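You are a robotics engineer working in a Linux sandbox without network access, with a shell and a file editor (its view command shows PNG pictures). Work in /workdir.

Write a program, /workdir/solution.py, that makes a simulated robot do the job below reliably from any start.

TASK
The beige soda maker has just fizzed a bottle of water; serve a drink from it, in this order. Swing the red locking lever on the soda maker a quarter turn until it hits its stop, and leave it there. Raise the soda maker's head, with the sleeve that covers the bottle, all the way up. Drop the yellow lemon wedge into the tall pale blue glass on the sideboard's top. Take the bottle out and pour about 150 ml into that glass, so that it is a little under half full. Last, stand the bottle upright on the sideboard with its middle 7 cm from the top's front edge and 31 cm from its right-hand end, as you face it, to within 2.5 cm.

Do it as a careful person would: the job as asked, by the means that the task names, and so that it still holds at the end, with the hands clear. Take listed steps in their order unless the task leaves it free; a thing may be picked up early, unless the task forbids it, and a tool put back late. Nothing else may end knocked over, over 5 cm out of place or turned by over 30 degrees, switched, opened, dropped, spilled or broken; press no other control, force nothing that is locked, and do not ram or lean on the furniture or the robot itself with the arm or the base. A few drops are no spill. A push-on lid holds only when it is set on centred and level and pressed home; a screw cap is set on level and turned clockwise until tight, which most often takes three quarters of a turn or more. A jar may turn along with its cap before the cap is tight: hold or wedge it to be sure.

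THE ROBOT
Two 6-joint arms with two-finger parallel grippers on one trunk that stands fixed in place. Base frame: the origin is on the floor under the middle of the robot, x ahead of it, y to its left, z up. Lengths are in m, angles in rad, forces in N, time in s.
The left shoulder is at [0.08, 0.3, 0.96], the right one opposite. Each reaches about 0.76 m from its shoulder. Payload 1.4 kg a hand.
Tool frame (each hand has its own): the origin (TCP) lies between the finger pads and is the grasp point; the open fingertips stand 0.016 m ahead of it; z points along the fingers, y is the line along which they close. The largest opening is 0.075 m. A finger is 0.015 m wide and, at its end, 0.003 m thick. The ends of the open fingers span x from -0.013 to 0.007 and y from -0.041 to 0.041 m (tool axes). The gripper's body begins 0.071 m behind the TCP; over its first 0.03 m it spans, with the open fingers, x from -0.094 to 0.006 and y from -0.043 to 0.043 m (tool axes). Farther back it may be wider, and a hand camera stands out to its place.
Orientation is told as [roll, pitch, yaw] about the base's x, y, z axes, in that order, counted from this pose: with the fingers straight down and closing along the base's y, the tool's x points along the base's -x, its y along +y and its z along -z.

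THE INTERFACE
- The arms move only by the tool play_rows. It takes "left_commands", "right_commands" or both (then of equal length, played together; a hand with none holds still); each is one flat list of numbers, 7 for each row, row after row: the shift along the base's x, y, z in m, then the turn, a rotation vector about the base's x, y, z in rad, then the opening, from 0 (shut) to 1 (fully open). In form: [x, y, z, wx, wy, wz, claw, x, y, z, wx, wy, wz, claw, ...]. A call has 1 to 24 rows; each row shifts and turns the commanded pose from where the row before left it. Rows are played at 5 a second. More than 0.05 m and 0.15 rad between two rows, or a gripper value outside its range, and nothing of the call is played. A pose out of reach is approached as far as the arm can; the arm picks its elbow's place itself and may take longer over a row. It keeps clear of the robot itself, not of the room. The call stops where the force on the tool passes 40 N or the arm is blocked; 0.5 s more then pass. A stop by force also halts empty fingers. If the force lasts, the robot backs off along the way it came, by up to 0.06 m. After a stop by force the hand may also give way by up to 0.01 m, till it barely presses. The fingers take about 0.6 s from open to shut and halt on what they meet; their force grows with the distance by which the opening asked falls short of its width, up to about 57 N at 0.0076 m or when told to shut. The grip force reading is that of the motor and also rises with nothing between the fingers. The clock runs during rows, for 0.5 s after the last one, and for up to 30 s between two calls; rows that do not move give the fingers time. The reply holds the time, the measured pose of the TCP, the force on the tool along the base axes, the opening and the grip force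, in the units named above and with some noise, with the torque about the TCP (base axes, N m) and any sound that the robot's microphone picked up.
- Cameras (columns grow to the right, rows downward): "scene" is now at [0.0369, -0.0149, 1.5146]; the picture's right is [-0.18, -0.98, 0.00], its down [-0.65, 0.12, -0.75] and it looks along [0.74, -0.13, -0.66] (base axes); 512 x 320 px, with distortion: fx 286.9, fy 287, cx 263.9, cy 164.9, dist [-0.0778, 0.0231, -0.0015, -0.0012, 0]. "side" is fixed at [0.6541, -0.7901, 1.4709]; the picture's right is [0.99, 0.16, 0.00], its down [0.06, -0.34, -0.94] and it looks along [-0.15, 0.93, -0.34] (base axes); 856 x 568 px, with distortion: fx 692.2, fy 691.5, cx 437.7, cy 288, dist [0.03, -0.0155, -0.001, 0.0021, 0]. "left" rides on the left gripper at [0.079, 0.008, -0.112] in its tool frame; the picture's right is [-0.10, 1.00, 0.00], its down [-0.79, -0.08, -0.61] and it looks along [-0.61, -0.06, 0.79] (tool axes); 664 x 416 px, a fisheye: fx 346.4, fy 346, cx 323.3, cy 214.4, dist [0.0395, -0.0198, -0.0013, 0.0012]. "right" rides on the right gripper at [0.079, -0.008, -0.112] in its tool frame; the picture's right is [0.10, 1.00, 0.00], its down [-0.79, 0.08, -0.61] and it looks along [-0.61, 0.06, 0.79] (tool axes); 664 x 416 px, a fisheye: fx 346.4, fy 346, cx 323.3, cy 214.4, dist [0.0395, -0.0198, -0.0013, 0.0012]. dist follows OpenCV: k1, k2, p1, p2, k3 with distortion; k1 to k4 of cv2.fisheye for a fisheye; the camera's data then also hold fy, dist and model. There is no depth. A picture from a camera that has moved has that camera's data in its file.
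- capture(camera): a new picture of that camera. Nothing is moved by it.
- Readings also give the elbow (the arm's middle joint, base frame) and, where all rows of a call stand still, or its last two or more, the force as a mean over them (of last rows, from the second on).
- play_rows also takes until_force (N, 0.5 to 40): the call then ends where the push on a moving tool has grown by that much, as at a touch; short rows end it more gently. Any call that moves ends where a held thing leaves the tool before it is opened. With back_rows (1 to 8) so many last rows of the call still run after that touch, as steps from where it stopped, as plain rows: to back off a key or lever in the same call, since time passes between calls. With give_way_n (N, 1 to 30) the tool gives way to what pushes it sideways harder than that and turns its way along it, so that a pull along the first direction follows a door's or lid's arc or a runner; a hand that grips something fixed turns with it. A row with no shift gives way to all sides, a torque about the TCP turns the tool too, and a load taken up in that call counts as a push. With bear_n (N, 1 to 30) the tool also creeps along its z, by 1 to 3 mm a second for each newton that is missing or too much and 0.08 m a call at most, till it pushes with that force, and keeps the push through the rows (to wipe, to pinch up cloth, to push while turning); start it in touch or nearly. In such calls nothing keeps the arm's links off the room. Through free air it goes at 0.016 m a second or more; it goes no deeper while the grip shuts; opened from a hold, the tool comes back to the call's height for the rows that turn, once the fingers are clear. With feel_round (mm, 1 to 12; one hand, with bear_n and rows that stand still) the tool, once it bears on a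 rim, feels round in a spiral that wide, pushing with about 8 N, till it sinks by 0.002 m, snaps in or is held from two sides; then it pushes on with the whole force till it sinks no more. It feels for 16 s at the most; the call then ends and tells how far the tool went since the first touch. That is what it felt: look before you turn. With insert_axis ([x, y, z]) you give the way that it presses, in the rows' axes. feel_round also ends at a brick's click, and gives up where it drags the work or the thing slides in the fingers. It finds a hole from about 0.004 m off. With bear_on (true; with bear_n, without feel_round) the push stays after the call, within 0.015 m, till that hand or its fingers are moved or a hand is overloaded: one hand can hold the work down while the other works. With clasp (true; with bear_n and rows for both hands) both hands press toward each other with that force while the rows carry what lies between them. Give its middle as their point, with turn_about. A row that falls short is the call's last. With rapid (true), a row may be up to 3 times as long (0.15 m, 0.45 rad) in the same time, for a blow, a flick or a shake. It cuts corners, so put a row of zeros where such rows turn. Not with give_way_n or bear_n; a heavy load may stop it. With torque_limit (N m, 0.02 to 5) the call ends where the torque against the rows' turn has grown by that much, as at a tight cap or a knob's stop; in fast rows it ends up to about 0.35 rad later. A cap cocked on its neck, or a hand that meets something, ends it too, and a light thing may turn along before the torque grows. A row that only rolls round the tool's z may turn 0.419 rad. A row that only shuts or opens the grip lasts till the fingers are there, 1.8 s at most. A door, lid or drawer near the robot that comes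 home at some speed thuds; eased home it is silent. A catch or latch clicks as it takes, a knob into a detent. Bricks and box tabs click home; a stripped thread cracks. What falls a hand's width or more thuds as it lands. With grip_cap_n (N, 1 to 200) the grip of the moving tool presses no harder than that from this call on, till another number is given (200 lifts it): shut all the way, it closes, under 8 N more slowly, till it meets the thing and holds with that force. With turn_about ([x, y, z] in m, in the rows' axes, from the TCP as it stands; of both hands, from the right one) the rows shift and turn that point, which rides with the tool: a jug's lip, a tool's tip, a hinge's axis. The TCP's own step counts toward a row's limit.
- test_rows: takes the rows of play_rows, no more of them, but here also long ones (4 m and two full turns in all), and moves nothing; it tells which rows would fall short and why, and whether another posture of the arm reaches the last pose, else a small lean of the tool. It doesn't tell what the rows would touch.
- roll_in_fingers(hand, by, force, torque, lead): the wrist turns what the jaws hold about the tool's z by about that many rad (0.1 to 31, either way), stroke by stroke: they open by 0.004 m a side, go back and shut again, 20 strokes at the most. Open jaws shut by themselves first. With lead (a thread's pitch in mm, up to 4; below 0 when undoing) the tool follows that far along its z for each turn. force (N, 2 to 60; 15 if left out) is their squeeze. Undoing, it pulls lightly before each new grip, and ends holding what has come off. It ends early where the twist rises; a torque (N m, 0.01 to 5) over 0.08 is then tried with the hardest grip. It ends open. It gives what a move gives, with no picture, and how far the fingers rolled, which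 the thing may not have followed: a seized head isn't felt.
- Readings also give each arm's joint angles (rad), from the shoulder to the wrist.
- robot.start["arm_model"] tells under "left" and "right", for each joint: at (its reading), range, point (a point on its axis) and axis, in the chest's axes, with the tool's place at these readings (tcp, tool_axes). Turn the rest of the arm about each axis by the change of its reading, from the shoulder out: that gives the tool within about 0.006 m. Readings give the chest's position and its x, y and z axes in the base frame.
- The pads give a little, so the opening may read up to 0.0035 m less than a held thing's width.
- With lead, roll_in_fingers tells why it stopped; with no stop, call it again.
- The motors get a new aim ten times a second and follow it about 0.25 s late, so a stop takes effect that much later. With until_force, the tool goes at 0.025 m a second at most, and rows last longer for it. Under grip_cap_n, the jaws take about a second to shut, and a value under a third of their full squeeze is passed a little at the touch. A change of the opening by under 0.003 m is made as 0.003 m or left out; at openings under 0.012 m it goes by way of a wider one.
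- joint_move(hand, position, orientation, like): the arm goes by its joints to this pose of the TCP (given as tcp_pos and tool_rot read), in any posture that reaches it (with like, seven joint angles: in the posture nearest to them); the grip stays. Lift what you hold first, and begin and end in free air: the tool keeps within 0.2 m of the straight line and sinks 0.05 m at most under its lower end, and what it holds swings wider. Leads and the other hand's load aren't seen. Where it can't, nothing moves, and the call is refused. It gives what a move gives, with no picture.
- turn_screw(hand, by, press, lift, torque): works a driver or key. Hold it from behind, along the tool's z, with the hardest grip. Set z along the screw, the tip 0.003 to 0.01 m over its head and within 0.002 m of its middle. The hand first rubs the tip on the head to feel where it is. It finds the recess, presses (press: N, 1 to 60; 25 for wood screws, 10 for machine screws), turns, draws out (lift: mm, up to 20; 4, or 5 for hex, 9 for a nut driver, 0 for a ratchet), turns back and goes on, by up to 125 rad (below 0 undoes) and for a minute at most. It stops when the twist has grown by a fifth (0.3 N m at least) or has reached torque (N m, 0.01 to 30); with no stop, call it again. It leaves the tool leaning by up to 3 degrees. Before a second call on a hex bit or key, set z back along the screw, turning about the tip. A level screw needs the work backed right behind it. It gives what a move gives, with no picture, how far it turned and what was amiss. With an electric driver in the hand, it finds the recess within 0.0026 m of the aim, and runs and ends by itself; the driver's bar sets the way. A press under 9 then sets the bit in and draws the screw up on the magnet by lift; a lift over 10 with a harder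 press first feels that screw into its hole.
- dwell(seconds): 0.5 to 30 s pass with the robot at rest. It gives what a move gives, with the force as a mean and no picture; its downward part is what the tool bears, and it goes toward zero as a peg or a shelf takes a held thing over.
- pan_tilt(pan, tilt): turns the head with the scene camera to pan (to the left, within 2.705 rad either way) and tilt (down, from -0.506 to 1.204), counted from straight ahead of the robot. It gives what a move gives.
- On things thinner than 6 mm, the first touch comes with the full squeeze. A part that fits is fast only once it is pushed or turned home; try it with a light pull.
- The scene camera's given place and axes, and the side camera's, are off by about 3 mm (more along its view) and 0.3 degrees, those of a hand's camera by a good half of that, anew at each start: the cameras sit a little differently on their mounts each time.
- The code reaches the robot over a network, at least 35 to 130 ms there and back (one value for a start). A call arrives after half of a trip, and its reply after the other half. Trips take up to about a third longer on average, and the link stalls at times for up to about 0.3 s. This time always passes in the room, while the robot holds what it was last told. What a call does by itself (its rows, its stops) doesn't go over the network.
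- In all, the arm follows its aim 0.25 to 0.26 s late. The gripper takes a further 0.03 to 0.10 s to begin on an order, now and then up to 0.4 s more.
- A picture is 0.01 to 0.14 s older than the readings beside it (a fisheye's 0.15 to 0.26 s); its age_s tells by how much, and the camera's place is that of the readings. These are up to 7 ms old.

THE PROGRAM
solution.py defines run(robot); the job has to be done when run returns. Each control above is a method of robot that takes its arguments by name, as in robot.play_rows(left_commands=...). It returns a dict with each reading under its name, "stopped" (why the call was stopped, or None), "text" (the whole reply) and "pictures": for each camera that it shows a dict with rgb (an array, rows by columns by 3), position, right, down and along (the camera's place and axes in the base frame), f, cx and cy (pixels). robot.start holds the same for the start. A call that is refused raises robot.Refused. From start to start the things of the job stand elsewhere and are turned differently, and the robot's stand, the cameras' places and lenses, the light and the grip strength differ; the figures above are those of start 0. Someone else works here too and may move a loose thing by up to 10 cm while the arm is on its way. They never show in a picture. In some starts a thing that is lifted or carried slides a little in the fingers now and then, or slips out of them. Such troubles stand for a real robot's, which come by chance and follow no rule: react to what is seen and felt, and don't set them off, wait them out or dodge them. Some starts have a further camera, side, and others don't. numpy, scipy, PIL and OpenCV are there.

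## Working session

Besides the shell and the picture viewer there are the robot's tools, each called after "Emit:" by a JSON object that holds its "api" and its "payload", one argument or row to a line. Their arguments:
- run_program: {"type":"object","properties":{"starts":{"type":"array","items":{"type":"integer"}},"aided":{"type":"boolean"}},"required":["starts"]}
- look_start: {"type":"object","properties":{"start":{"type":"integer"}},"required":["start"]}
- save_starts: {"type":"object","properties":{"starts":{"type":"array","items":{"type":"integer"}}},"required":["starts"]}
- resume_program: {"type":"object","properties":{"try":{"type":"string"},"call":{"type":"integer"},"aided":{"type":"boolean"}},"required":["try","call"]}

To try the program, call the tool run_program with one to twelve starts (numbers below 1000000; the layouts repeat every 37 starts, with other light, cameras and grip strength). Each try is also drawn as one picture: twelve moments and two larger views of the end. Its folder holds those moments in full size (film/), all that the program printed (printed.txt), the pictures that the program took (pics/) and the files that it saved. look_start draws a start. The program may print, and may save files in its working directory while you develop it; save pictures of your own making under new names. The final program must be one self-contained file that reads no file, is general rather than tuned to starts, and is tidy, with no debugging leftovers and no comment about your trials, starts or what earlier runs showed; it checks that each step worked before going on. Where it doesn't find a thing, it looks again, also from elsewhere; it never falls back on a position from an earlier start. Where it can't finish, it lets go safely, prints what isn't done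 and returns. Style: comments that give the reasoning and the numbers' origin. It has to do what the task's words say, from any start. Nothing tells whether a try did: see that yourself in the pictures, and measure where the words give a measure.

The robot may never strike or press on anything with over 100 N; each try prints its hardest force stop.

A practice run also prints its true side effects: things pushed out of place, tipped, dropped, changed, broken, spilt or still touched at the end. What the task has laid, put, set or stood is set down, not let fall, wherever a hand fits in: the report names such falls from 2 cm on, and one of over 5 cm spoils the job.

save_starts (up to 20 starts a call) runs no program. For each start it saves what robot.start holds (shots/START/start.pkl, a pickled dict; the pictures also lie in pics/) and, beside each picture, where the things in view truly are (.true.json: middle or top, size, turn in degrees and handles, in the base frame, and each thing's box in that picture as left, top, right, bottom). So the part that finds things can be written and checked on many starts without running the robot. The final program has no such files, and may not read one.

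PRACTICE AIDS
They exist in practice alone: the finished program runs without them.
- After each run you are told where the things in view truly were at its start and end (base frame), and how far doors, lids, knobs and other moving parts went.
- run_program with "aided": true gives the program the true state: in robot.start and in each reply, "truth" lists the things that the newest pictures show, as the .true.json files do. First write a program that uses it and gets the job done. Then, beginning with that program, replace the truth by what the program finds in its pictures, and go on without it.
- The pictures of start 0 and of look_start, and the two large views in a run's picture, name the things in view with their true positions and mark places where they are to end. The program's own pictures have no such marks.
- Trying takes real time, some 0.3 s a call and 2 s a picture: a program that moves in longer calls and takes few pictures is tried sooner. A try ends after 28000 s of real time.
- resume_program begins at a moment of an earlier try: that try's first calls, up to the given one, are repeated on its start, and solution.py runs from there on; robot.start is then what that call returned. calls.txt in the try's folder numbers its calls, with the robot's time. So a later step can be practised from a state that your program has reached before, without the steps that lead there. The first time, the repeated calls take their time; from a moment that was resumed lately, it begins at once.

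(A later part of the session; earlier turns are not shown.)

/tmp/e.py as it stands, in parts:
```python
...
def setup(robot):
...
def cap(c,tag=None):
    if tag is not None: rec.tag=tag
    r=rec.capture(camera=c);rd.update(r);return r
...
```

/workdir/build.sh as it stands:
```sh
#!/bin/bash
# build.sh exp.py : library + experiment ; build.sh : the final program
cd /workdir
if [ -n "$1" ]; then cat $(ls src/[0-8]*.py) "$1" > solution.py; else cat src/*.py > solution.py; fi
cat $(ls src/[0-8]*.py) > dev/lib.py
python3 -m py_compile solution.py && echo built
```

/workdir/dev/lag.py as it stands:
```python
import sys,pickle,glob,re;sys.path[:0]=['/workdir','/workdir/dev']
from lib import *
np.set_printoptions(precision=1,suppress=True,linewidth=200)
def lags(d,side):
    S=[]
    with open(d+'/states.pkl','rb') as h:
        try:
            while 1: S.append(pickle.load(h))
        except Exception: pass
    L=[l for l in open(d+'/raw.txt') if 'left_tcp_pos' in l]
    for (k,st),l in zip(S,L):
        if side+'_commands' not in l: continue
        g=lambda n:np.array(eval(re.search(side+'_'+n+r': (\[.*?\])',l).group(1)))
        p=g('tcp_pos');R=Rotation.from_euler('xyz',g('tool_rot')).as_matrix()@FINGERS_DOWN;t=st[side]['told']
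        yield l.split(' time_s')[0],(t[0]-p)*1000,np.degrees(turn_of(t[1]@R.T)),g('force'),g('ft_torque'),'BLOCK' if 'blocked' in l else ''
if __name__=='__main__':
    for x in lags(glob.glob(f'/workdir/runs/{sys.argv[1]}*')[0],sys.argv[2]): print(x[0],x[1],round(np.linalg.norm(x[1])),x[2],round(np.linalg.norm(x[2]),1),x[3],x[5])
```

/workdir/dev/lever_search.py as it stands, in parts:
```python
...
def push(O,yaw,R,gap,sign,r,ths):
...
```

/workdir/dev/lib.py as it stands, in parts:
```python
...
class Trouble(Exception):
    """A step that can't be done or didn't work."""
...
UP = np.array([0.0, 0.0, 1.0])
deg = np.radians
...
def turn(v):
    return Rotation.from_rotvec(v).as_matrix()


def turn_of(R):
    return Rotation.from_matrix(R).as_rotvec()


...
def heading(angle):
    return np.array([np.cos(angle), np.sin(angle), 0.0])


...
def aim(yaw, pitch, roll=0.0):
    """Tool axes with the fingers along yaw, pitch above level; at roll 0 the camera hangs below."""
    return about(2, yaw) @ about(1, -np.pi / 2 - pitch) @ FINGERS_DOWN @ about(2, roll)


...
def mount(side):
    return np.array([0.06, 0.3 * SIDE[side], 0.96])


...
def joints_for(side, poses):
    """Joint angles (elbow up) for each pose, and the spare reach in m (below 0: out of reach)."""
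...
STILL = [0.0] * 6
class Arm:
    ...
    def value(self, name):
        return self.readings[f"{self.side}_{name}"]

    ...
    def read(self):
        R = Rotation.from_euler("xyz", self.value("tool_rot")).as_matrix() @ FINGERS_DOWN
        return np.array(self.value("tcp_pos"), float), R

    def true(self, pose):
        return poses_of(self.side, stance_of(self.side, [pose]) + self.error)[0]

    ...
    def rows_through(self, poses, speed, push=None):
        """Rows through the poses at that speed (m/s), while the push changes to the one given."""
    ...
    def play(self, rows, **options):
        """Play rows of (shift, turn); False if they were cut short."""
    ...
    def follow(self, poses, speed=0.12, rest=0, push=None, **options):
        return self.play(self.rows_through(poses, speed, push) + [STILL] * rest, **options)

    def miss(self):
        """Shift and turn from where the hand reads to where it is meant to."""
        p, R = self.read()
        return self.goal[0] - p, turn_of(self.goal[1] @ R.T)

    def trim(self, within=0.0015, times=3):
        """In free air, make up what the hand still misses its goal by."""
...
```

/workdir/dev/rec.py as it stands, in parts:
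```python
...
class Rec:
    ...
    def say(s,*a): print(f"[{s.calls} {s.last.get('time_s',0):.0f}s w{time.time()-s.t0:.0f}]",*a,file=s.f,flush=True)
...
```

Emit:
{"api": "resume_program", "payload": {
  "try": "021_start23",
  "call": 229,
  "aided": true
}}

```text
start 23: the program ran to its end; ended at 291 s after 27 calls; force stops 8, the hardest at 40 N; side effects: soda bottle is still touched; picture: runs/024_start23/film.png
truly, at the start (base frame, m): soda maker catch middle [0.706, -0.026, 1.176], turned to 0.0 degrees (shut 0.0, open 90.0); soda maker head middle [0.657, 0.027, 1.132], slid to 0.135 (shut 0.0, open 0.138); lemon wedge middle [0.568, 0.121, 0.867], turned -161.0 degrees; tall glass middle [0.622, -0.183, 0.925], turned 136.0 degrees; soda bottle middle [0.656, 0.027, 0.989], turned 180.0 degrees; sideboard top [0.511, 0.76, 0.86], turned -180.0 degrees; filter spigot middle [0.644, 0.287, 1.044], turned to 0.0 degrees (shut 0.0, open 60.0); linen cupboard drawer middle [0.624, 0.1, 0.733], slid to 0.0 (shut 0.0, open 0.304); water filter middle [0.734, 0.287, 0.99], turned -90.0 degrees; dispenser knob middle [0.606, 0.62, 1.026], turned to 0.0 degrees (shut 0.0, open 360.0); filter reservoir middle [0.756, 0.287, 1.145], turned -90.0 degrees; cereal dispenser middle [0.676, 0.62, 1.035], turned -90.0 degrees
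truly, at the end (base frame, m): soda maker catch middle [0.699, -0.051, 1.176], turned to 90.0 degrees (shut 0.0, open 90.0); soda maker head middle [0.641, -0.006, 1.267], slid to 0.0003 (shut 0.0, open 0.138); lemon wedge middle [0.613, -0.195, 0.884], turned 99.0 degrees; tall glass middle [0.622, -0.183, 0.925], turned 136.0 degrees; soda bottle middle [0.533, -0.071, 0.976], turned -167.0 degrees; sideboard top [0.511, 0.76, 0.86], turned -180.0 degrees; soda maker middle [0.684, 0.005, 1.08], turned -76.0 degrees; filter spigot middle [0.644, 0.287, 1.044], turned to 0.0 degrees (shut 0.0, open 60.0); fizz button middle [0.645, -0.005, 1.294], slid to -0.0 (shut 0.0, open 0.003); linen cupboard drawer middle [0.624, 0.1, 0.733], slid to 0.0 (shut 0.0, open 0.304); water filter middle [0.734, 0.287, 0.99], turned -90.0 degrees; filter reservoir middle [0.756, 0.287, 1.145], turned -90.0 degrees; lid middle [0.85, -0.15, 0.868], turned -180.0 degrees; dispenser knob middle [0.606, 0.62, 1.026], turned to 0.0 degrees (shut 0.0, open 360.0); cereal dispenser middle [0.676, 0.62, 1.035], turned -90.0 degrees
truly, parts that move: soda maker catch turns from 0 (shut) to 90 (open) degrees: 0 at the start, 0 to 90 on the way, 90 at the end; soda maker head slides from 0 (shut) to 138 (open) mm: 135 at the start, 0.3 to 135 on the way, 0.3 at the end; filter spigot turns from 0 (shut) to 60 (open) degrees: 0 at the start, 0 to 0 on the way, 0 at the end; linen cupboard drawer slides from 0 (shut) to 304 (open) mm: 0 at the start, 0 to 0 on the way, 0 at the end; dispenser knob turns from 0 (shut) to 360 (open) degrees: 0 at the start, 0 to 0 on the way, 0 at the end; fizz button slides from 0 (shut) to 3 (open) mm: -0 at the start, -0 to -0 on the way, -0 at the end
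```

```bash
cd /workdir; cut -c1-200 runs/024_start23/log.txt | head -50
```

```text
[0 260s w0] restored
[4 266s w22]    !! ['left hand out of reach, approached as far as the arm can: row 2 (row 2: joint 4 at its end (1 is at the shoulder); short by 0.021 m and 0.0 rad)', 'stopped in row 2 (left hand): t
[7 269s w32]    !! ['stopped in row 1 (left hand): the force on the tool passed its limit at 40 N (the readings are from after the stop); the commanded pose is now the measured one']
[7 269s w32] plain [48, 54, 62] stopped [-0.3, 0.1, 1.7]
[10 272s w43]    !! ['left hand out of reach, approached as far as the arm can: row 2 (row 2: joint 4 at its end (1 is at the shoulder); short by 0.02 m and 0.0 rad)', 'stopped in row 2 (left hand): t
[13 275s w51]    !! ['stopped in row 1 (left hand): the force on the tool passed its limit at 40 N (the readings are from after the stop); the commanded pose is now the measured one']
[13 275s w51] give [48, 54, 62] stopped [-0.2, 0.5, 1.9]
[16 278s w61]    !! ['left hand out of reach, approached as far as the arm can: row 2 (row 2: joint 4 at its end (1 is at the shoulder); short by 0.021 m and 0.0 rad)']
[17 280s w64]    !! ['stopped in row 1 (left hand): the force on the tool passed its limit at 40 N (the readings are from after the stop); the commanded pose is now the measured one']
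[17 280s w64] rapid [48] stopped [0.8, -0.2, 1.1]
[20 283s w75]    !! ['stopped in row 1 (left hand): the force on the tool passed its limit at 40 N (the readings are from after the stop); the commanded pose is now the measured one']
[22 285s w81]    !! ['stopped in row 1 (left hand): the force on the tool passed its limit at 40 N (the readings are from after the stop); the commanded pose is now the measured one']
[22 285s w81] until [48, 56] stopped [-0.3, 0.5, -0.5]
[25 289s w90]    !! ['left hand out of reach, approached as far as the arm can: row 2 (row 2: joint 4 at its end (1 is at the shoulder); short by 0.022 m and 0.017 rad)']
[26 290s w92]    !! ['stopped in row 1 (left hand): the force on the tool passed its limit at 40 N (the readings are from after the stop); the commanded pose is now the measured one']
[26 290s w92] torque [48] stopped [-0.3, 0.0, 0.3]
```

```bash
cd /workdir; cat > dev/e1.py <<'EOF'
def run(robot):
    setup(robot);a=arms['right'];a.push_at=np.zeros(3)
    p,R=a.true(a.goal);P=(p-0.012*UP,R)
    a.follow([P],0.03,1,push=0*UP)
    for name,opt,still in (('plain',{},0),('give',{'give_way_n':30},0),('rapid',{'rapid':True},0),('until',{'until_force':40},0),('torque',{'torque_limit':5},0)):
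        a.follow([P],0.03,1,push=-4*UP);out=[]
        for F in np.arange(5,12.1,0.7):
            rows=a.rows_through([P],0.03,-F*UP);t=a.told[0];p=a.read()[0]
            try: ok=a.play(rows,**opt)
            except Exception as e: rec.say(name,e);break
            out.append(round(1000*np.linalg.norm(t-(a.read()[0] if ok else p))))
            if not ok: break
        rec.say(name,out,'ok' if ok else 'stopped',a.value('force'))
        if ok: a.follow([P],0.03,0,push=0*UP,**opt)
EOF
cat dev/exp_common.py dev/e1.py > /tmp/e.py; ./build.sh /tmp/e.py
```

```text
built
```

Emit:
{"api": "resume_program", "payload": {
  "try": "021_start23",
  "call": 229,
  "aided": true
}}

```text
start 23: the program ran to its end; ended at 325 s after 65 calls; force stops 0; side effects: soda bottle is still touched; picture: runs/025_start23/film.png
truly, at the start (base frame, m): soda maker catch middle [0.706, -0.026, 1.176], turned to 0.0 degrees (shut 0.0, open 90.0); soda maker head middle [0.657, 0.027, 1.132], slid to 0.135 (shut 0.0, open 0.138); lemon wedge middle [0.568, 0.121, 0.867], turned -161.0 degrees; tall glass middle [0.622, -0.183, 0.925], turned 136.0 degrees; soda bottle middle [0.656, 0.027, 0.989], turned 180.0 degrees; sideboard top [0.511, 0.76, 0.86], turned -180.0 degrees; filter spigot middle [0.644, 0.287, 1.044], turned to 0.0 degrees (shut 0.0, open 60.0); linen cupboard drawer middle [0.624, 0.1, 0.733], slid to 0.0 (shut 0.0, open 0.304); water filter middle [0.734, 0.287, 0.99], turned -90.0 degrees; dispenser knob middle [0.606, 0.62, 1.026], turned to 0.0 degrees (shut 0.0, open 360.0); filter reservoir middle [0.756, 0.287, 1.145], turned -90.0 degrees; cereal dispenser middle [0.676, 0.62, 1.035], turned -90.0 degrees
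truly, at the end (base frame, m): soda maker catch middle [0.699, -0.051, 1.176], turned to 90.0 degrees (shut 0.0, open 90.0); soda maker head middle [0.641, -0.006, 1.267], slid to 0.0003 (shut 0.0, open 0.138); lemon wedge middle [0.613, -0.195, 0.884], turned 99.0 degrees; tall glass middle [0.622, -0.183, 0.925], turned 136.0 degrees; soda bottle middle [0.536, -0.068, 0.976], turned -168.0 degrees; sideboard top [0.511, 0.76, 0.86], turned -180.0 degrees; soda maker middle [0.684, 0.005, 1.08], turned -76.0 degrees; fizz button middle [0.645, -0.005, 1.294], slid to -0.0 (shut 0.0, open 0.003); filter spigot middle [0.644, 0.287, 1.044], turned to 0.0 degrees (shut 0.0, open 60.0); lid middle [0.85, -0.15, 0.868], turned -180.0 degrees; linen cupboard drawer middle [0.624, 0.1, 0.733], slid to 0.0 (shut 0.0, open 0.304); filter reservoir middle [0.756, 0.287, 1.145], turned -90.0 degrees; water filter middle [0.734, 0.287, 0.99], turned -90.0 degrees; dispenser knob middle [0.606, 0.62, 1.026], turned to 0.0 degrees (shut 0.0, open 360.0)
truly, parts that move: soda maker catch turns from 0 (shut) to 90 (open) degrees: 0 at the start, 0 to 90 on the way, 90 at the end; soda maker head slides from 0 (shut) to 138 (open) mm: 135 at the start, 0.3 to 135 on the way, 0.3 at the end; filter spigot turns from 0 (shut) to 60 (open) degrees: 0 at the start, 0 to 0 on the way, 0 at the end; linen cupboard drawer slides from 0 (shut) to 304 (open) mm: 0 at the start, 0 to 0 on the way, 0 at the end; dispenser knob turns from 0 (shut) to 360 (open) degrees: 0 at the start, 0 to 0 on the way, 0 at the end; fizz button slides from 0 (shut) to 3 (open) mm: -0 at the start, -0 to -0 on the way, -0 at the end
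```

```bash
cd /workdir; cut -c1-200 runs/025_start23/log.txt | head -50
```

```text
[0 260s w0] restored
[14 273s w39] plain [54, 61, 67, 73, 79, 86, 92, 99, 105, 110, 116] ok [-0.9, -0.7, 11.4]
[26 284s w77]    !! ['stopped in row 1 (right hand): the arm was blocked; the commanded pose is now the measured one']
[26 284s w77] give [54, 61, 67, 74, 80, 86, 93, 99, 104, 111] stopped [1.0, 0.0, 0.6]
[38 295s w108] rapid [38, 44, 51, 57, 64, 70, 76, 82, 88, 94, 101] ok [-1.6, -0.3, 10.1]
[51 308s w150] until [38, 44, 51, 57, 63, 70, 76, 82, 89, 95, 101] ok [-1.2, 0.3, 9.9]
[64 323s w198] torque [38, 44, 51, 57, 63, 70, 76, 82, 89, 95, 101] ok [-1.3, 0.3, 10.6]
```

```bash
cd /workdir; cat > dev/e1.py <<'EOF'
def run(robot):
    setup(robot);r=arms['right']
    p,R=r.true(r.goal);u=heading(deg(-10));R=aim(deg(-10),deg(8));m=mount('right');m[2]=1.25
    r.follow([(p+0.13*UP,r.true(r.goal)[1])],0.1)
    r.follow([(m+0.52*u,R)],0.12);m[2]=1.10
    r.follow([(m+0.52*u,R)],0.08)
    for d in (0.56,0.60,0.64,0.67,0.69,0.71,0.72):
        for h,n in ((0,'out'),(0.01,'up')):
            rows=r.rows_through([(m+d*u+h*UP,R)],0.04);t=r.told[0].copy();ok=r.play(rows);cap('scene')
            b=np.array(rec.T['soda bottle']['centre'])+0.11*UP
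            rec.say(d,n,'lag',((t-r.read()[0])*1000).round(0),round(1000*np.linalg.norm(t-r.read()[0])),'true lag',((t-b)*1000).round(0),round(1000*np.linalg.norm(t-b)),'miss',(r.miss()[0]*1000).round(0),'F',r.value('force'),'spare',joints_for('right',[r.read()])[1])
            if not ok:
                for k in range(3): rd.update(rec.dwell(seconds=0.5));rec.say(r.read()[0],r.value('force'))
                return
EOF
cat dev/exp_common.py dev/e1.py > /tmp/e.py; ./build.sh /tmp/e.py
```

```text
built
```

Emit:
{"api": "resume_program", "payload": {
  "try": "021_start23",
  "call": 229,
  "aided": true
}}

```text
start 23: the program ran to its end; ended at 280 s after 15 calls; force stops 0; side effects: soda bottle is still touched; picture: runs/026_start23/film.png
truly, at the start (base frame, m): soda maker catch middle [0.706, -0.026, 1.176], turned to 0.0 degrees (shut 0.0, open 90.0); soda maker head middle [0.657, 0.027, 1.132], slid to 0.135 (shut 0.0, open 0.138); lemon wedge middle [0.568, 0.121, 0.867], turned -161.0 degrees; tall glass middle [0.622, -0.183, 0.925], turned 136.0 degrees; soda bottle middle [0.656, 0.027, 0.989], turned 180.0 degrees; sideboard top [0.511, 0.76, 0.86], turned -180.0 degrees; filter spigot middle [0.644, 0.287, 1.044], turned to 0.0 degrees (shut 0.0, open 60.0); linen cupboard drawer middle [0.624, 0.1, 0.733], slid to 0.0 (shut 0.0, open 0.304); water filter middle [0.734, 0.287, 0.99], turned -90.0 degrees; dispenser knob middle [0.606, 0.62, 1.026], turned to 0.0 degrees (shut 0.0, open 360.0); filter reservoir middle [0.756, 0.287, 1.145], turned -90.0 degrees; cereal dispenser middle [0.676, 0.62, 1.035], turned -90.0 degrees
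truly, at the end (base frame, m): soda maker catch middle [0.699, -0.051, 1.176], turned to 90.0 degrees (shut 0.0, open 90.0); soda maker head middle [0.641, -0.006, 1.267], slid to 0.0003 (shut 0.0, open 0.138); lemon wedge middle [0.613, -0.195, 0.884], turned 99.0 degrees; tall glass middle [0.622, -0.183, 0.925], turned 136.0 degrees; soda bottle middle [0.638, -0.404, 0.916], turned 156.0 degrees; sideboard top [0.511, 0.76, 0.86], turned -180.0 degrees; filter spigot middle [0.644, 0.287, 1.044], turned to 0.0 degrees (shut 0.0, open 60.0); lid middle [0.85, -0.15, 0.868], turned -180.0 degrees; dispenser knob middle [0.606, 0.62, 1.026], turned to 0.0 degrees (shut 0.0, open 360.0); soda maker middle [0.684, 0.005, 1.08], turned -76.0 degrees; filter reservoir middle [0.756, 0.287, 1.145], turned -90.0 degrees; water filter middle [0.734, 0.287, 0.99], turned -90.0 degrees
truly, parts that move: soda maker catch turns from 0 (shut) to 90 (open) degrees: 0 at the start, 0 to 90 on the way, 90 at the end; soda maker head slides from 0 (shut) to 138 (open) mm: 135 at the start, 0.3 to 135 on the way, 0.3 at the end; filter spigot turns from 0 (shut) to 60 (open) degrees: 0 at the start, 0 to 0 on the way, 0 at the end; linen cupboard drawer slides from 0 (shut) to 304 (open) mm: 0 at the start, 0 to 0 on the way, 0 at the end; dispenser knob turns from 0 (shut) to 360 (open) degrees: 0 at the start, 0 to 0 on the way, 0 at the end; fizz button slides from 0 (shut) to 3 (open) mm: -0 at the start, -0 to -0 on the way, -0 at the end
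```

```bash
cd /workdir; cut -c1-200 runs/026_start23/log.txt | head -50
```

```text
[0 260s w0] restored
[4 269s w32]    !! ['stopped in row 10 (right hand): the arm was blocked; the commanded pose is now the measured one']
[6 271s w42] 0.56 out lag [-4.  1. 14.] 15 true lag [-5.  5. 31.] 32 miss [-7. -0. 16.] F [-5.2, 0.3, -4.8] spare [0.0727]
[8 273s w46] 0.56 up lag [-9.  3. 32.] 33 true lag [-8.  6. 50.] 51 miss [-8.  1. 23.] F [-3.1, 1.4, -11.3] spare [0.0766]
[10 275s w54] 0.6 out lag [-4.  2. 13.] 13 true lag [-5.  6. 30.] 31 miss [-7. -0. 18.] F [-7.7, 1.4, -6.0] spare [0.0765]
[11 276s w58]    !! ['stopped in row 2 (right hand): the arm was blocked; the commanded pose is now the measured one']
[12 276s w59] 0.6 up lag [-6.  3. 78.] 79 true lag [12.  2. 92.] 93 miss [0. 0. 0.] F [0.4, 0.1, -2.0] spare [0.0925]
[13 278s w62] [ 0.6561 -0.4043  1.0404] [1.4, 0.4, -3.0]
[14 279s w65] [ 0.6561 -0.4043  1.0402] [0.7, -0.1, -2.1]
[15 280s w69] [ 0.6559 -0.4041  1.0402] [0.5, 0.0, -2.4]
```

```bash
cd /workdir; python3 dev/lag.py 026 right; tail -16 runs/026_start23/calls.txt | tr '\n' ';'; echo; grep play_rows runs/026_start23/raw.txt | sed 's/left_[^|]*|//g; s/right joints allow.*head pan//' | cut -c1-520 | head -4; tail -14 runs/022_start23/calls.txt | tr '\n' ';'
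```

```text
2 play_rows {'right_commands': 7} [-9.6 -3.1 53.7] 55 [ 3.9 -8.1  0.2] 9.0 [-3.4 -1.5 -9.4] 
3 play_rows {'right_commands': 14} [-11.4   2.4  55.5] 57 [-1.5 -9.4  0. ] 9.5 [ -5.9   0.8 -11. ] 
4 play_rows {'right_commands': 10} [ 1.   0.9 94.9] 95 [ -3.3 -17.9   0.3] 18.2 [ 0.  -0.2 -2. ] BLOCK
5 play_rows {'right_commands': 8} [-4.   1.4 13.9] 15 [-0.9 -1.5 -0. ] 1.8 [-5.2  0.3 -4.8] 
7 play_rows {'right_commands': 2} [-9.3  3.1 31.7] 33 [-0.8 -3.   0. ] 3.2 [ -3.1   1.4 -11.3] 
9 play_rows {'right_commands': 6} [-4.   1.6 12.6] 13 [-0.4 -0.6 -0.1] 0.7 [-7.7  1.4 -6. ] 
11 play_rows {'right_commands': 2} [-6.1  2.8 78.3] 79 [ -2.2 -11.    0. ] 11.3 [ 0.4  0.1 -2. ] BLOCK
229 260.4 s capture;230 260.5 s capture;231 262.6 s play_rows;232 266.0 s play_rows;233 269.2 s play_rows;234 271.4 s play_rows;235 271.6 s capture;236 272.6 s play_rows;237 272.7 s capture;238 274.6 s play_rows;239 274.7 s capture;240 276.3 s play_rows;241 276.4 s capture;242 277.6 s dwell;243 278.7 s dwell;244 279.8 s dwell;
2 play_rows {'right_commands': 7} time_s: 262.6 |         right_tcp_pos: [0.5295, -0.0621, 1.2446] | right_tool_rot: [3.079, -1.424, -2.604] | right_force: [-3.4, -1.5, -9.4] | right_ft_torque: [0.02, -0.08, 0.0] | right_finger_gap: 0.0339 | right_grasp_force: 57.7 | right_joint angles: [0.466, 0.044, 0.0, 1.649, -0.269, 1.562, 0.01] | right_elbow: [0.088, -0.2858, 1.2239] | , tilt: [-0.291, 0.803] | stops so far: 1
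3 play_rows {'right_commands': 14} time_s: 266.0 |         right_tcp_pos: [0.571, -0.3914, 1.2488] | right_tool_rot: [3.085, -1.436, 3.023] | right_force: [-5.9, 0.8, -11.0] | right_ft_torque: [0.04, -0.13, 0.06] | right_finger_gap: 0.0339 | right_grasp_force: 58.2 | right_joint angles: [-0.178, 0.021, 0.0, 1.646, -0.229, 1.567, 0.009] | right_elbow: [0.085, -0.304, 1.224] | , tilt: [-0.291, 0.803] | stops so far: 1
4 play_rows {'right_commands': 10} time_s: 269.2 |         right_tcp_pos: [0.5674, -0.3915, 1.0544] | right_tool_rot: [0.511, -1.548, -0.693] | right_force: [0.0, -0.2, -2.0] | right_ft_torque: [0.0, -0.17, -0.01] | right_finger_gap: 0.0339 | right_grasp_force: 58.0 | right_joint angles: [-0.178, 0.127, 0.0, 2.173, -0.71, 1.574, 0.012] | right_elbow: [0.113, -0.3102, 1.2221] | , tilt: [-0.291, 0.803] | stops so far: 2 | stopped in row 10 (right hand): the arm was blocked; the commanded pose is now the measured one
5 play_rows {'right_commands': 8} time_s: 271.4 |         right_tcp_pos: [0.6185, -0.3969, 1.0842] | right_tool_rot: [3.089, -1.459, 3.027] | right_force: [-5.2, 0.3, -4.8] | right_ft_torque: [0.08, 0.0, 0.03] | right_finger_gap: 0.0339 | right_grasp_force: 57.9 | right_joint angles: [-0.175, 0.295, 0.0, 1.974, -0.81, 1.562, 0.007] | right_elbow: [0.155, -0.3171, 1.213] | , tilt: [-0.291, 0.803] | stops so far: 2
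229 260.4 s capture;230 260.5 s capture;231 262.6 s play_rows;232 266.4 s play_rows;233 269.3 s play_rows;234 269.4 s capture;235 270.5 s play_rows;236 272.9 s play_rows;237 273.1 s capture;238 274.1 s play_rows;239 276.7 s play_rows;240 276.9 s capture;241 277.9 s play_rows;242 281.9 s play_rows;
```

View /workdir/runs/026_start23/film.png

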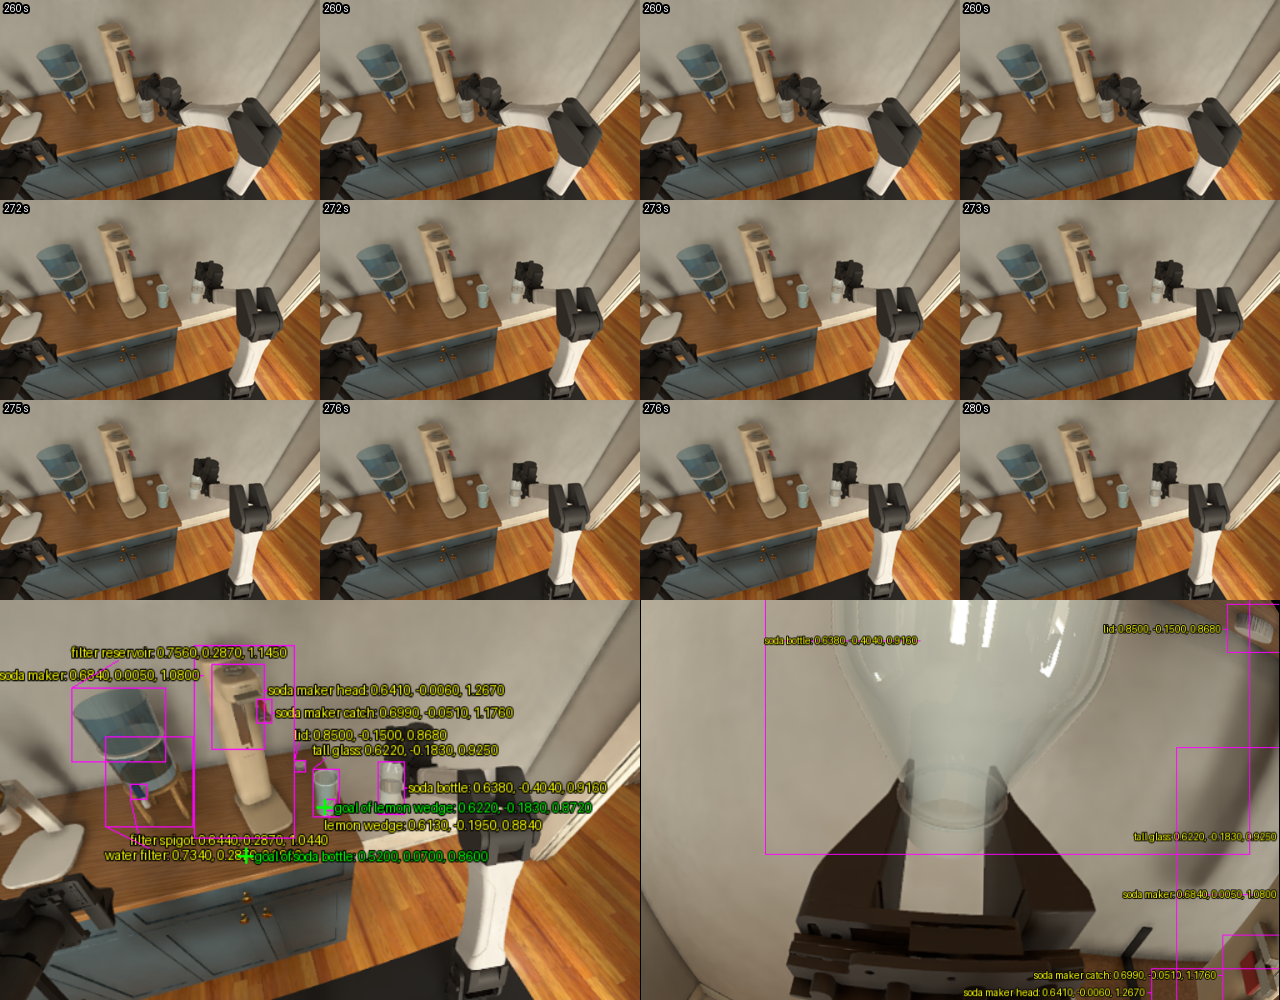

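```bash
cd /workdir; cat > dev/e1.py <<'EOF'
def run(robot):
    setup(robot);r=arms['right']
    u=heading(deg(-10));R=aim(deg(-10),deg(8));m=mount('right');m[2]=1.25
    P=lambda h,d=0.52:(m+d*u+h*UP,R)
    def go(tag,poses,speed,rest=0,**opt):
        rows=r.rows_through(poses,speed)+[STILL]*rest;t=r.told;keep={k:getattr(r,k) for k in('goal','push','slack','lead')};ok=r.play(rows,**opt)
        rec.say(tag,len(rows),'lag',((t[0]-r.read()[0])*1000).round(0),np.degrees(np.linalg.norm(turn_of(t[1]@r.read()[1].T))).round(1),'miss',((keep['goal'][0]-r.read()[0])*1000).round(0),'F',r.value('force'),'' if ok else 'BLOCK')
        if not ok:
            r.__dict__.update(keep);r.told=keep['goal'];r.slack=0*r.slack;r.lead=(np.zeros(3),np.eye(3))
            r.follow([(poses[-1][0]+0.01*UP,R)],0.03);r.trim(0.003)
    go('slow1',[P(-0.01)],0.02);go('slow2',[P(-0.04)],0.02);go('slow3',[P(-0.10)],0.04);go('slow4',[P(-0.15)],0.04)
    for tag,last,rest,opt in (('upend',0.004,0,{}),('still',0,3,{}),('rapid',0,0,{'rapid':True}),('give',0,0,{'give_way_n':30}),('torque',0,0,{'torque_limit':5})):
        go('  back',[P(0)],0.12)
        go(tag,[P(-0.15)]+([P(-0.15+last)] if last else []),0.08,rest,**opt)
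EOF
cat dev/exp_common.py dev/e1.py > /tmp/e.py; ./build.sh /tmp/e.py
```

```text
built
```

Emit:
{"api": "resume_program", "payload": {
  "try": "026_start23",
  "call": 232,
  "aided": true
}}

```text
start 23: the program ran to its end; ended at 332 s after 41 calls; force stops 0; side effects: soda bottle is still touched; picture: runs/027_start23/film.png
truly, at the start (base frame, m): soda maker catch middle [0.706, -0.026, 1.176], turned to 0.0 degrees (shut 0.0, open 90.0); soda maker head middle [0.657, 0.027, 1.132], slid to 0.135 (shut 0.0, open 0.138); lemon wedge middle [0.568, 0.121, 0.867], turned -161.0 degrees; tall glass middle [0.622, -0.183, 0.925], turned 136.0 degrees; soda bottle middle [0.656, 0.027, 0.989], turned 180.0 degrees; sideboard top [0.511, 0.76, 0.86], turned -180.0 degrees; filter spigot middle [0.644, 0.287, 1.044], turned to 0.0 degrees (shut 0.0, open 60.0); linen cupboard drawer middle [0.624, 0.1, 0.733], slid to 0.0 (shut 0.0, open 0.304); water filter middle [0.734, 0.287, 0.99], turned -90.0 degrees; dispenser knob middle [0.606, 0.62, 1.026], turned to 0.0 degrees (shut 0.0, open 360.0); filter reservoir middle [0.756, 0.287, 1.145], turned -90.0 degrees; cereal dispenser middle [0.676, 0.62, 1.035], turned -90.0 degrees
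truly, at the end (base frame, m): soda maker catch middle [0.699, -0.051, 1.176], turned to 90.0 degrees (shut 0.0, open 90.0); soda maker head middle [0.641, -0.006, 1.267], slid to 0.0003 (shut 0.0, open 0.138); lemon wedge middle [0.613, -0.195, 0.884], turned 99.0 degrees; tall glass middle [0.622, -0.183, 0.925], turned 136.0 degrees; soda bottle middle [0.543, -0.387, 0.895], turned 156.0 degrees; sideboard top [0.511, 0.76, 0.86], turned -180.0 degrees; filter spigot middle [0.644, 0.287, 1.044], turned to 0.0 degrees (shut 0.0, open 60.0); lid middle [0.85, -0.15, 0.868], turned -180.0 degrees; dispenser knob middle [0.606, 0.62, 1.026], turned to 0.0 degrees (shut 0.0, open 360.0); filter reservoir middle [0.756, 0.287, 1.145], turned -90.0 degrees; water filter middle [0.734, 0.287, 0.99], turned -90.0 degrees; soda maker middle [0.684, 0.005, 1.08], turned -76.0 degrees
truly, parts that move: soda maker catch turns from 0 (shut) to 90 (open) degrees: 0 at the start, 0 to 90 on the way, 90 at the end; soda maker head slides from 0 (shut) to 138 (open) mm: 135 at the start, 0.3 to 135 on the way, 0.3 at the end; filter spigot turns from 0 (shut) to 60 (open) degrees: 0 at the start, 0 to 0 on the way, 0 at the end; linen cupboard drawer slides from 0 (shut) to 304 (open) mm: 0 at the start, 0 to 0 on the way, 0 at the end; dispenser knob turns from 0 (shut) to 360 (open) degrees: 0 at the start, 0 to 0 on the way, 0 at the end; fizz button slides from 0 (shut) to 3 (open) mm: -0 at the start, -0 to -0 on the way, -0 at the end
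```

```bash
cd /workdir; grep -v '!!' runs/027_start23/log.txt | cut -c1-200
```

```text
[0 266s w0] restored
[2 268s w7] slow1 3 lag [-20.   4. 109.] 19.8 miss [-0.  2. 46.] F [1.1, 0.4, -1.8] BLOCK
[4 272s w21] slow2 8 lag [-10.   3.  66.] 11.6 miss [-7.  2. 62.] F [0.6, -0.4, -1.7] BLOCK
[8 278s w40] slow3 6 lag [-6.  2. 64.] 11.1 miss [-4. -1. 61.] F [0.3, -0.7, -2.2] BLOCK
[11 283s w57] slow4 6 lag [-1. -0. 56.] 10.9 miss [-2.  0. 64.] F [0.4, 0.0, -1.5] BLOCK
[15 289s w76]   back 10 lag [-14.   3.   9.] 1.0 miss [-17.   4.  14.] F [-0.8, 0.0, -4.5] 
[16 292s w86] upend 10 lag [-2.  1. 57.] 10.6 miss [-3.  1. 65.] F [0.2, -0.1, -1.9] BLOCK
[20 298s w103]   back 10 lag [-12.   2.  12.] 1.1 miss [-16.   1.  16.] F [-6.1, 0.5, -8.9] 
[21 302s w114] still 13 lag [-1.  0. 57.] 10.7 miss [-2. -1. 65.] F [0.0, -0.7, -3.5] BLOCK
[26 307s w133]   back 6 lag [-15.  -1.  74.] 11.9 miss [-13.   3.  18.] F [-5.2, -0.4, -7.3] 
[27 310s w142] rapid 10 lag [ -1.  -2. 118.] 21.3 miss [ 3.  1. 66.] F [-0.5, -0.5, -1.5] BLOCK
[32 317s w162]   back 9 lag [-12.   2.   6.] 0.8 miss [-15.   3.  11.] F [-7.6, 0.7, -9.6] 
[33 320s w174] give 10 lag [-0. -1. 54.] 10.3 miss [-1. -0. 62.] F [-0.6, -0.6, -2.0] BLOCK
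[38 327s w193]   back 9 lag [-12.   2.   9.] 0.8 miss [-16.   1.  14.] F [-5.1, 1.4, -9.2] 
[39 330s w203] torque 10 lag [ 1.  1. 55.] 10.6 miss [-1. -0. 63.] F [0.3, 0.0, -1.7] BLOCK
```

```bash
cd /workdir; cat > dev/e1.py <<'EOF'
def run(robot):
    setup(robot);r=arms['right']
    u=heading(deg(-10));v=heading(deg(80));R=aim(deg(-10),deg(8));m=mount('right');m[2]=1.25
    P=lambda h,d=0*UP:(m+0.52*u+h*UP+d,R)
    def go(tag,legs,rest=0,**opt):
        rows=sum([r.rows_through([p],s) for p,s in legs],[])+[STILL]*rest;t=r.told;g=r.goal;ok=r.play(rows,**opt)
        rec.say(tag,len(rows),'lag',((t[0]-r.read()[0])*1000).round(0),np.degrees(np.linalg.norm(turn_of(t[1]@r.read()[1].T))).round(1),'miss',((g[0]-r.read()[0])*1000).round(0),'F',r.value('force'),'' if ok else 'BLOCK')
        if not ok: raise Trouble()
    try:
        h=0
        for tag,d in (('up8',0.008*UP),('up4',0.004*UP),('up2',0.002*UP),('out',0.006*u),('in',-0.006*u),('side',0.006*v)):
            h-=0.025
            go(tag,[(P(h,-d),0.06),(P(h),0.02)])
            go('   still',[],2)
    except Trouble: pass
EOF
cat dev/exp_common.py dev/e1.py > /tmp/e.py; ./build.sh /tmp/e.py
```

```text
built
```

Emit:
{"api": "resume_program", "payload": {
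  "try": "026_start23",
  "call": 232,
  "aided": true
}}

```text
start 23: the program ran to its end; ended at 270 s after 3 calls; force stops 0; side effects: soda bottle is still touched; picture: runs/028_start23/film.png
truly, at the start (base frame, m): soda maker catch middle [0.706, -0.026, 1.176], turned to 0.0 degrees (shut 0.0, open 90.0); soda maker head middle [0.657, 0.027, 1.132], slid to 0.135 (shut 0.0, open 0.138); lemon wedge middle [0.568, 0.121, 0.867], turned -161.0 degrees; tall glass middle [0.622, -0.183, 0.925], turned 136.0 degrees; soda bottle middle [0.656, 0.027, 0.989], turned 180.0 degrees; sideboard top [0.511, 0.76, 0.86], turned -180.0 degrees; filter spigot middle [0.644, 0.287, 1.044], turned to 0.0 degrees (shut 0.0, open 60.0); linen cupboard drawer middle [0.624, 0.1, 0.733], slid to 0.0 (shut 0.0, open 0.304); water filter middle [0.734, 0.287, 0.99], turned -90.0 degrees; dispenser knob middle [0.606, 0.62, 1.026], turned to 0.0 degrees (shut 0.0, open 360.0); filter reservoir middle [0.756, 0.287, 1.145], turned -90.0 degrees; cereal dispenser middle [0.676, 0.62, 1.035], turned -90.0 degrees
truly, at the end (base frame, m): soda maker catch middle [0.699, -0.051, 1.176], turned to 90.0 degrees (shut 0.0, open 90.0); soda maker head middle [0.641, -0.006, 1.267], slid to 0.0003 (shut 0.0, open 0.138); lemon wedge middle [0.613, -0.195, 0.884], turned 99.0 degrees; tall glass middle [0.622, -0.183, 0.925], turned 136.0 degrees; soda bottle middle [0.557, -0.391, 1.055], turned 155.0 degrees; sideboard top [0.511, 0.76, 0.86], turned -180.0 degrees; filter spigot middle [0.644, 0.287, 1.044], turned to 0.0 degrees (shut 0.0, open 60.0); fizz button middle [0.645, -0.005, 1.294], slid to -0.0 (shut 0.0, open 0.003); dispenser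 knob middle [0.606, 0.62, 1.026], turned to 0.0 degrees (shut 0.0, open 360.0); filter reservoir middle [0.756, 0.287, 1.145], turned -90.0 degrees; water filter middle [0.734, 0.287, 0.99], turned -90.0 degrees
truly, parts that move: soda maker catch turns from 0 (shut) to 90 (open) degrees: 0 at the start, 0 to 90 on the way, 90 at the end; soda maker head slides from 0 (shut) to 138 (open) mm: 135 at the start, 0.3 to 135 on the way, 0.3 at the end; filter spigot turns from 0 (shut) to 60 (open) degrees: 0 at the start, 0 to 0 on the way, 0 at the end; linen cupboard drawer slides from 0 (shut) to 304 (open) mm: 0 at the start, 0 to 0 on the way, 0 at the end; dispenser knob turns from 0 (shut) to 360 (open) degrees: 0 at the start, 0 to 0 on the way, 0 at the end; fizz button slides from 0 (shut) to 3 (open) mm: -0 at the start, -0 to -0 on the way, -0 at the end
```

```bash
cd /workdir; grep -v '!!' runs/028_start23/log.txt | cut -c1-200
```

```text
[0 266s w0] restored
[2 268s w7] up8 6 lag [-16.   2.  66.] 10.8 miss [1. 1. 3.] F [-2.5, -0.1, -10.3] 
[3 270s w10]    still 2 lag [-16.   4. 109.] 19.0 miss [ 1.  2. 46.] F [0.0, 0.3, -1.9] BLOCK
```

```bash
cd /workdir; cat > dev/e1.py <<'EOF'
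def run(robot):
    setup(robot);a=arms['right'];a.push_at=np.zeros(3)
    p,R=a.true(a.goal);P=(p-0.012*UP,R);side=R[:,1]
    a.follow([P],0.03,1,push=0*UP)
    def lag(t): return round(1000*np.linalg.norm(t[0]-a.read()[0])),round(np.degrees(np.linalg.norm(turn_of(t[1]@a.read()[1].T))),1)
    def load(F):
        while abs(a.push[2]+F)>1e-6:
            a.follow([P],1.0,0,push=a.push+np.clip(-F*UP-a.push,-3,3))
    def test(name,rows,**opt):
        l=lag(a.told);ok=a.play(rows,**opt);rec.say(name,l,'ok' if ok else 'BLOCK',a.value('force'));return ok
    load(9)
    z=a.told[0]-a.read()[0];w=turn_of(a.told[1]@a.read()[1].T);wig=np.r_[z,w]*0.1
    for name,rows,opt in (('1still',[STILL],{}),('wiggle',[STILL,STILL,list(wig),list(-wig)],{}),('rapid',[STILL]*3,{'rapid':True}),('until',[STILL]*3,{'until_force':40}),('torque',[STILL]*3,{'torque_limit':5}),('2still',[STILL]*2,{}),('3still',[STILL]*3,{})):
        load(9);test(name,rows,**opt)
    load(0)
    for name,row,n in (('pos',[0,0,-0.02,0,0,0],6),('ang',[0,0,0,*(0.05*side*np.sign(side@w))],6)):
        for k in range(n):
            a.told=(a.told[0]+row[:3],turn(row[3:])@a.told[1]);a.play([row])
            if k>=1 and not test(name,[STILL]*3): break
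EOF
cat dev/exp_common.py dev/e1.py > /tmp/e.py; ./build.sh /tmp/e.py
```

```text
built
```

Emit:
{"api": "resume_program", "payload": {
  "try": "021_start23",
  "call": 229,
  "aided": true
}}

```text
start 23: the program ran to its end; ended at 299 s after 37 calls; force stops 0; side effects: soda bottle is still touched; picture: runs/029_start23/film.png
truly, at the start (base frame, m): soda maker catch middle [0.706, -0.026, 1.176], turned to 0.0 degrees (shut 0.0, open 90.0); soda maker head middle [0.657, 0.027, 1.132], slid to 0.135 (shut 0.0, open 0.138); lemon wedge middle [0.568, 0.121, 0.867], turned -161.0 degrees; tall glass middle [0.622, -0.183, 0.925], turned 136.0 degrees; soda bottle middle [0.656, 0.027, 0.989], turned 180.0 degrees; sideboard top [0.511, 0.76, 0.86], turned -180.0 degrees; filter spigot middle [0.644, 0.287, 1.044], turned to 0.0 degrees (shut 0.0, open 60.0); linen cupboard drawer middle [0.624, 0.1, 0.733], slid to 0.0 (shut 0.0, open 0.304); water filter middle [0.734, 0.287, 0.99], turned -90.0 degrees; dispenser knob middle [0.606, 0.62, 1.026], turned to 0.0 degrees (shut 0.0, open 360.0); filter reservoir middle [0.756, 0.287, 1.145], turned -90.0 degrees; cereal dispenser middle [0.676, 0.62, 1.035], turned -90.0 degrees
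truly, at the end (base frame, m): soda maker catch middle [0.699, -0.051, 1.176], turned to 90.0 degrees (shut 0.0, open 90.0); soda maker head middle [0.641, -0.006, 1.267], slid to 0.0003 (shut 0.0, open 0.138); lemon wedge middle [0.613, -0.195, 0.884], turned 99.0 degrees; tall glass middle [0.622, -0.183, 0.925], turned 136.0 degrees; soda bottle middle [0.538, -0.07, 0.975], turned -167.0 degrees; sideboard top [0.511, 0.76, 0.86], turned -180.0 degrees; soda maker middle [0.684, 0.005, 1.08], turned -76.0 degrees; fizz button middle [0.645, -0.005, 1.294], slid to -0.0 (shut 0.0, open 0.003); filter spigot middle [0.644, 0.287, 1.044], turned to 0.0 degrees (shut 0.0, open 60.0); lid middle [0.85, -0.15, 0.868], turned -180.0 degrees; linen cupboard drawer middle [0.624, 0.1, 0.733], slid to 0.0 (shut 0.0, open 0.304); filter reservoir middle [0.756, 0.287, 1.145], turned -90.0 degrees; water filter middle [0.734, 0.287, 0.99], turned -90.0 degrees; dispenser knob middle [0.606, 0.62, 1.026], turned to 0.0 degrees (shut 0.0, open 360.0)
truly, parts that move: soda maker catch turns from 0 (shut) to 90 (open) degrees: 0 at the start, 0 to 90 on the way, 90 at the end; soda maker head slides from 0 (shut) to 138 (open) mm: 135 at the start, 0.3 to 135 on the way, 0.3 at the end; filter spigot turns from 0 (shut) to 60 (open) degrees: 0 at the start, 0 to 0 on the way, 0 at the end; linen cupboard drawer slides from 0 (shut) to 304 (open) mm: 0 at the start, 0 to 0 on the way, 0 at the end; dispenser knob turns from 0 (shut) to 360 (open) degrees: 0 at the start, 0 to 0 on the way, 0 at the end; fizz button slides from 0 (shut) to 3 (open) mm: -0 at the start, -0 to -0 on the way, -0 at the end
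```

```bash
cd /workdir; d=$(ls -d runs/* | tail -1); echo $d; cut -c1-150 $d/log.txt
```

```text
runs/029_start23
[0 260s w0] restored
[6 266s w14] 1still (91, np.float64(15.5)) ok [-2.3, -0.8, 8.6]
[7 267s w19] wiggle (91, np.float64(15.5)) ok [-1.7, -0.1, 7.2]
[8 268s w22] rapid (91, np.float64(15.5)) ok [-1.3, -0.4, 7.3]
[9 270s w25] until (91, np.float64(15.5)) ok [-2.4, -0.4, 7.5]
[10 271s w28] torque (91, np.float64(15.5)) ok [-1.2, -0.5, 7.9]
[11 272s w30] 2still (91, np.float64(15.4)) ok [-1.6, 0.4, 8.4]
[12 273s w33] 3still (91, np.float64(15.5)) ok [-0.9, -0.1, 7.3]
[18 278s w49] pos (47, np.float64(6.9)) ok [-1.5, -1.0, 6.9]
[20 281s w54] pos (66, np.float64(10.6)) ok [-2.5, -1.2, 8.4]
[22 283s w61] pos (86, np.float64(14.4)) ok [-2.8, -0.5, 11.6]
[24 285s w67] pos (105, np.float64(18.3)) ok [-2.1, -1.9, 12.2]
[26 287s w72] pos (123, np.float64(21.8)) ok [-4.1, -2.0, 14.3]
[27 288s w76]    !! ['stopped in row 1 (right hand): the arm was blocked; the commanded pose is now the measured one']
[29 290s w83] ang (1, np.float64(0.9)) ok [0.2, -0.3, -2.2]
[31 293s w89] ang (1, np.float64(1.0)) ok [0.2, 0.0, -1.8]
[33 295s w95] ang (2, np.float64(1.0)) ok [0.6, -0.6, -2.4]
[35 297s w100] ang (3, np.float64(0.8)) ok [1.2, -0.3, -2.7]
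[37 299s w105] ang (3, np.float64(1.2)) ok [1.5, 0.7, -2.8]
```

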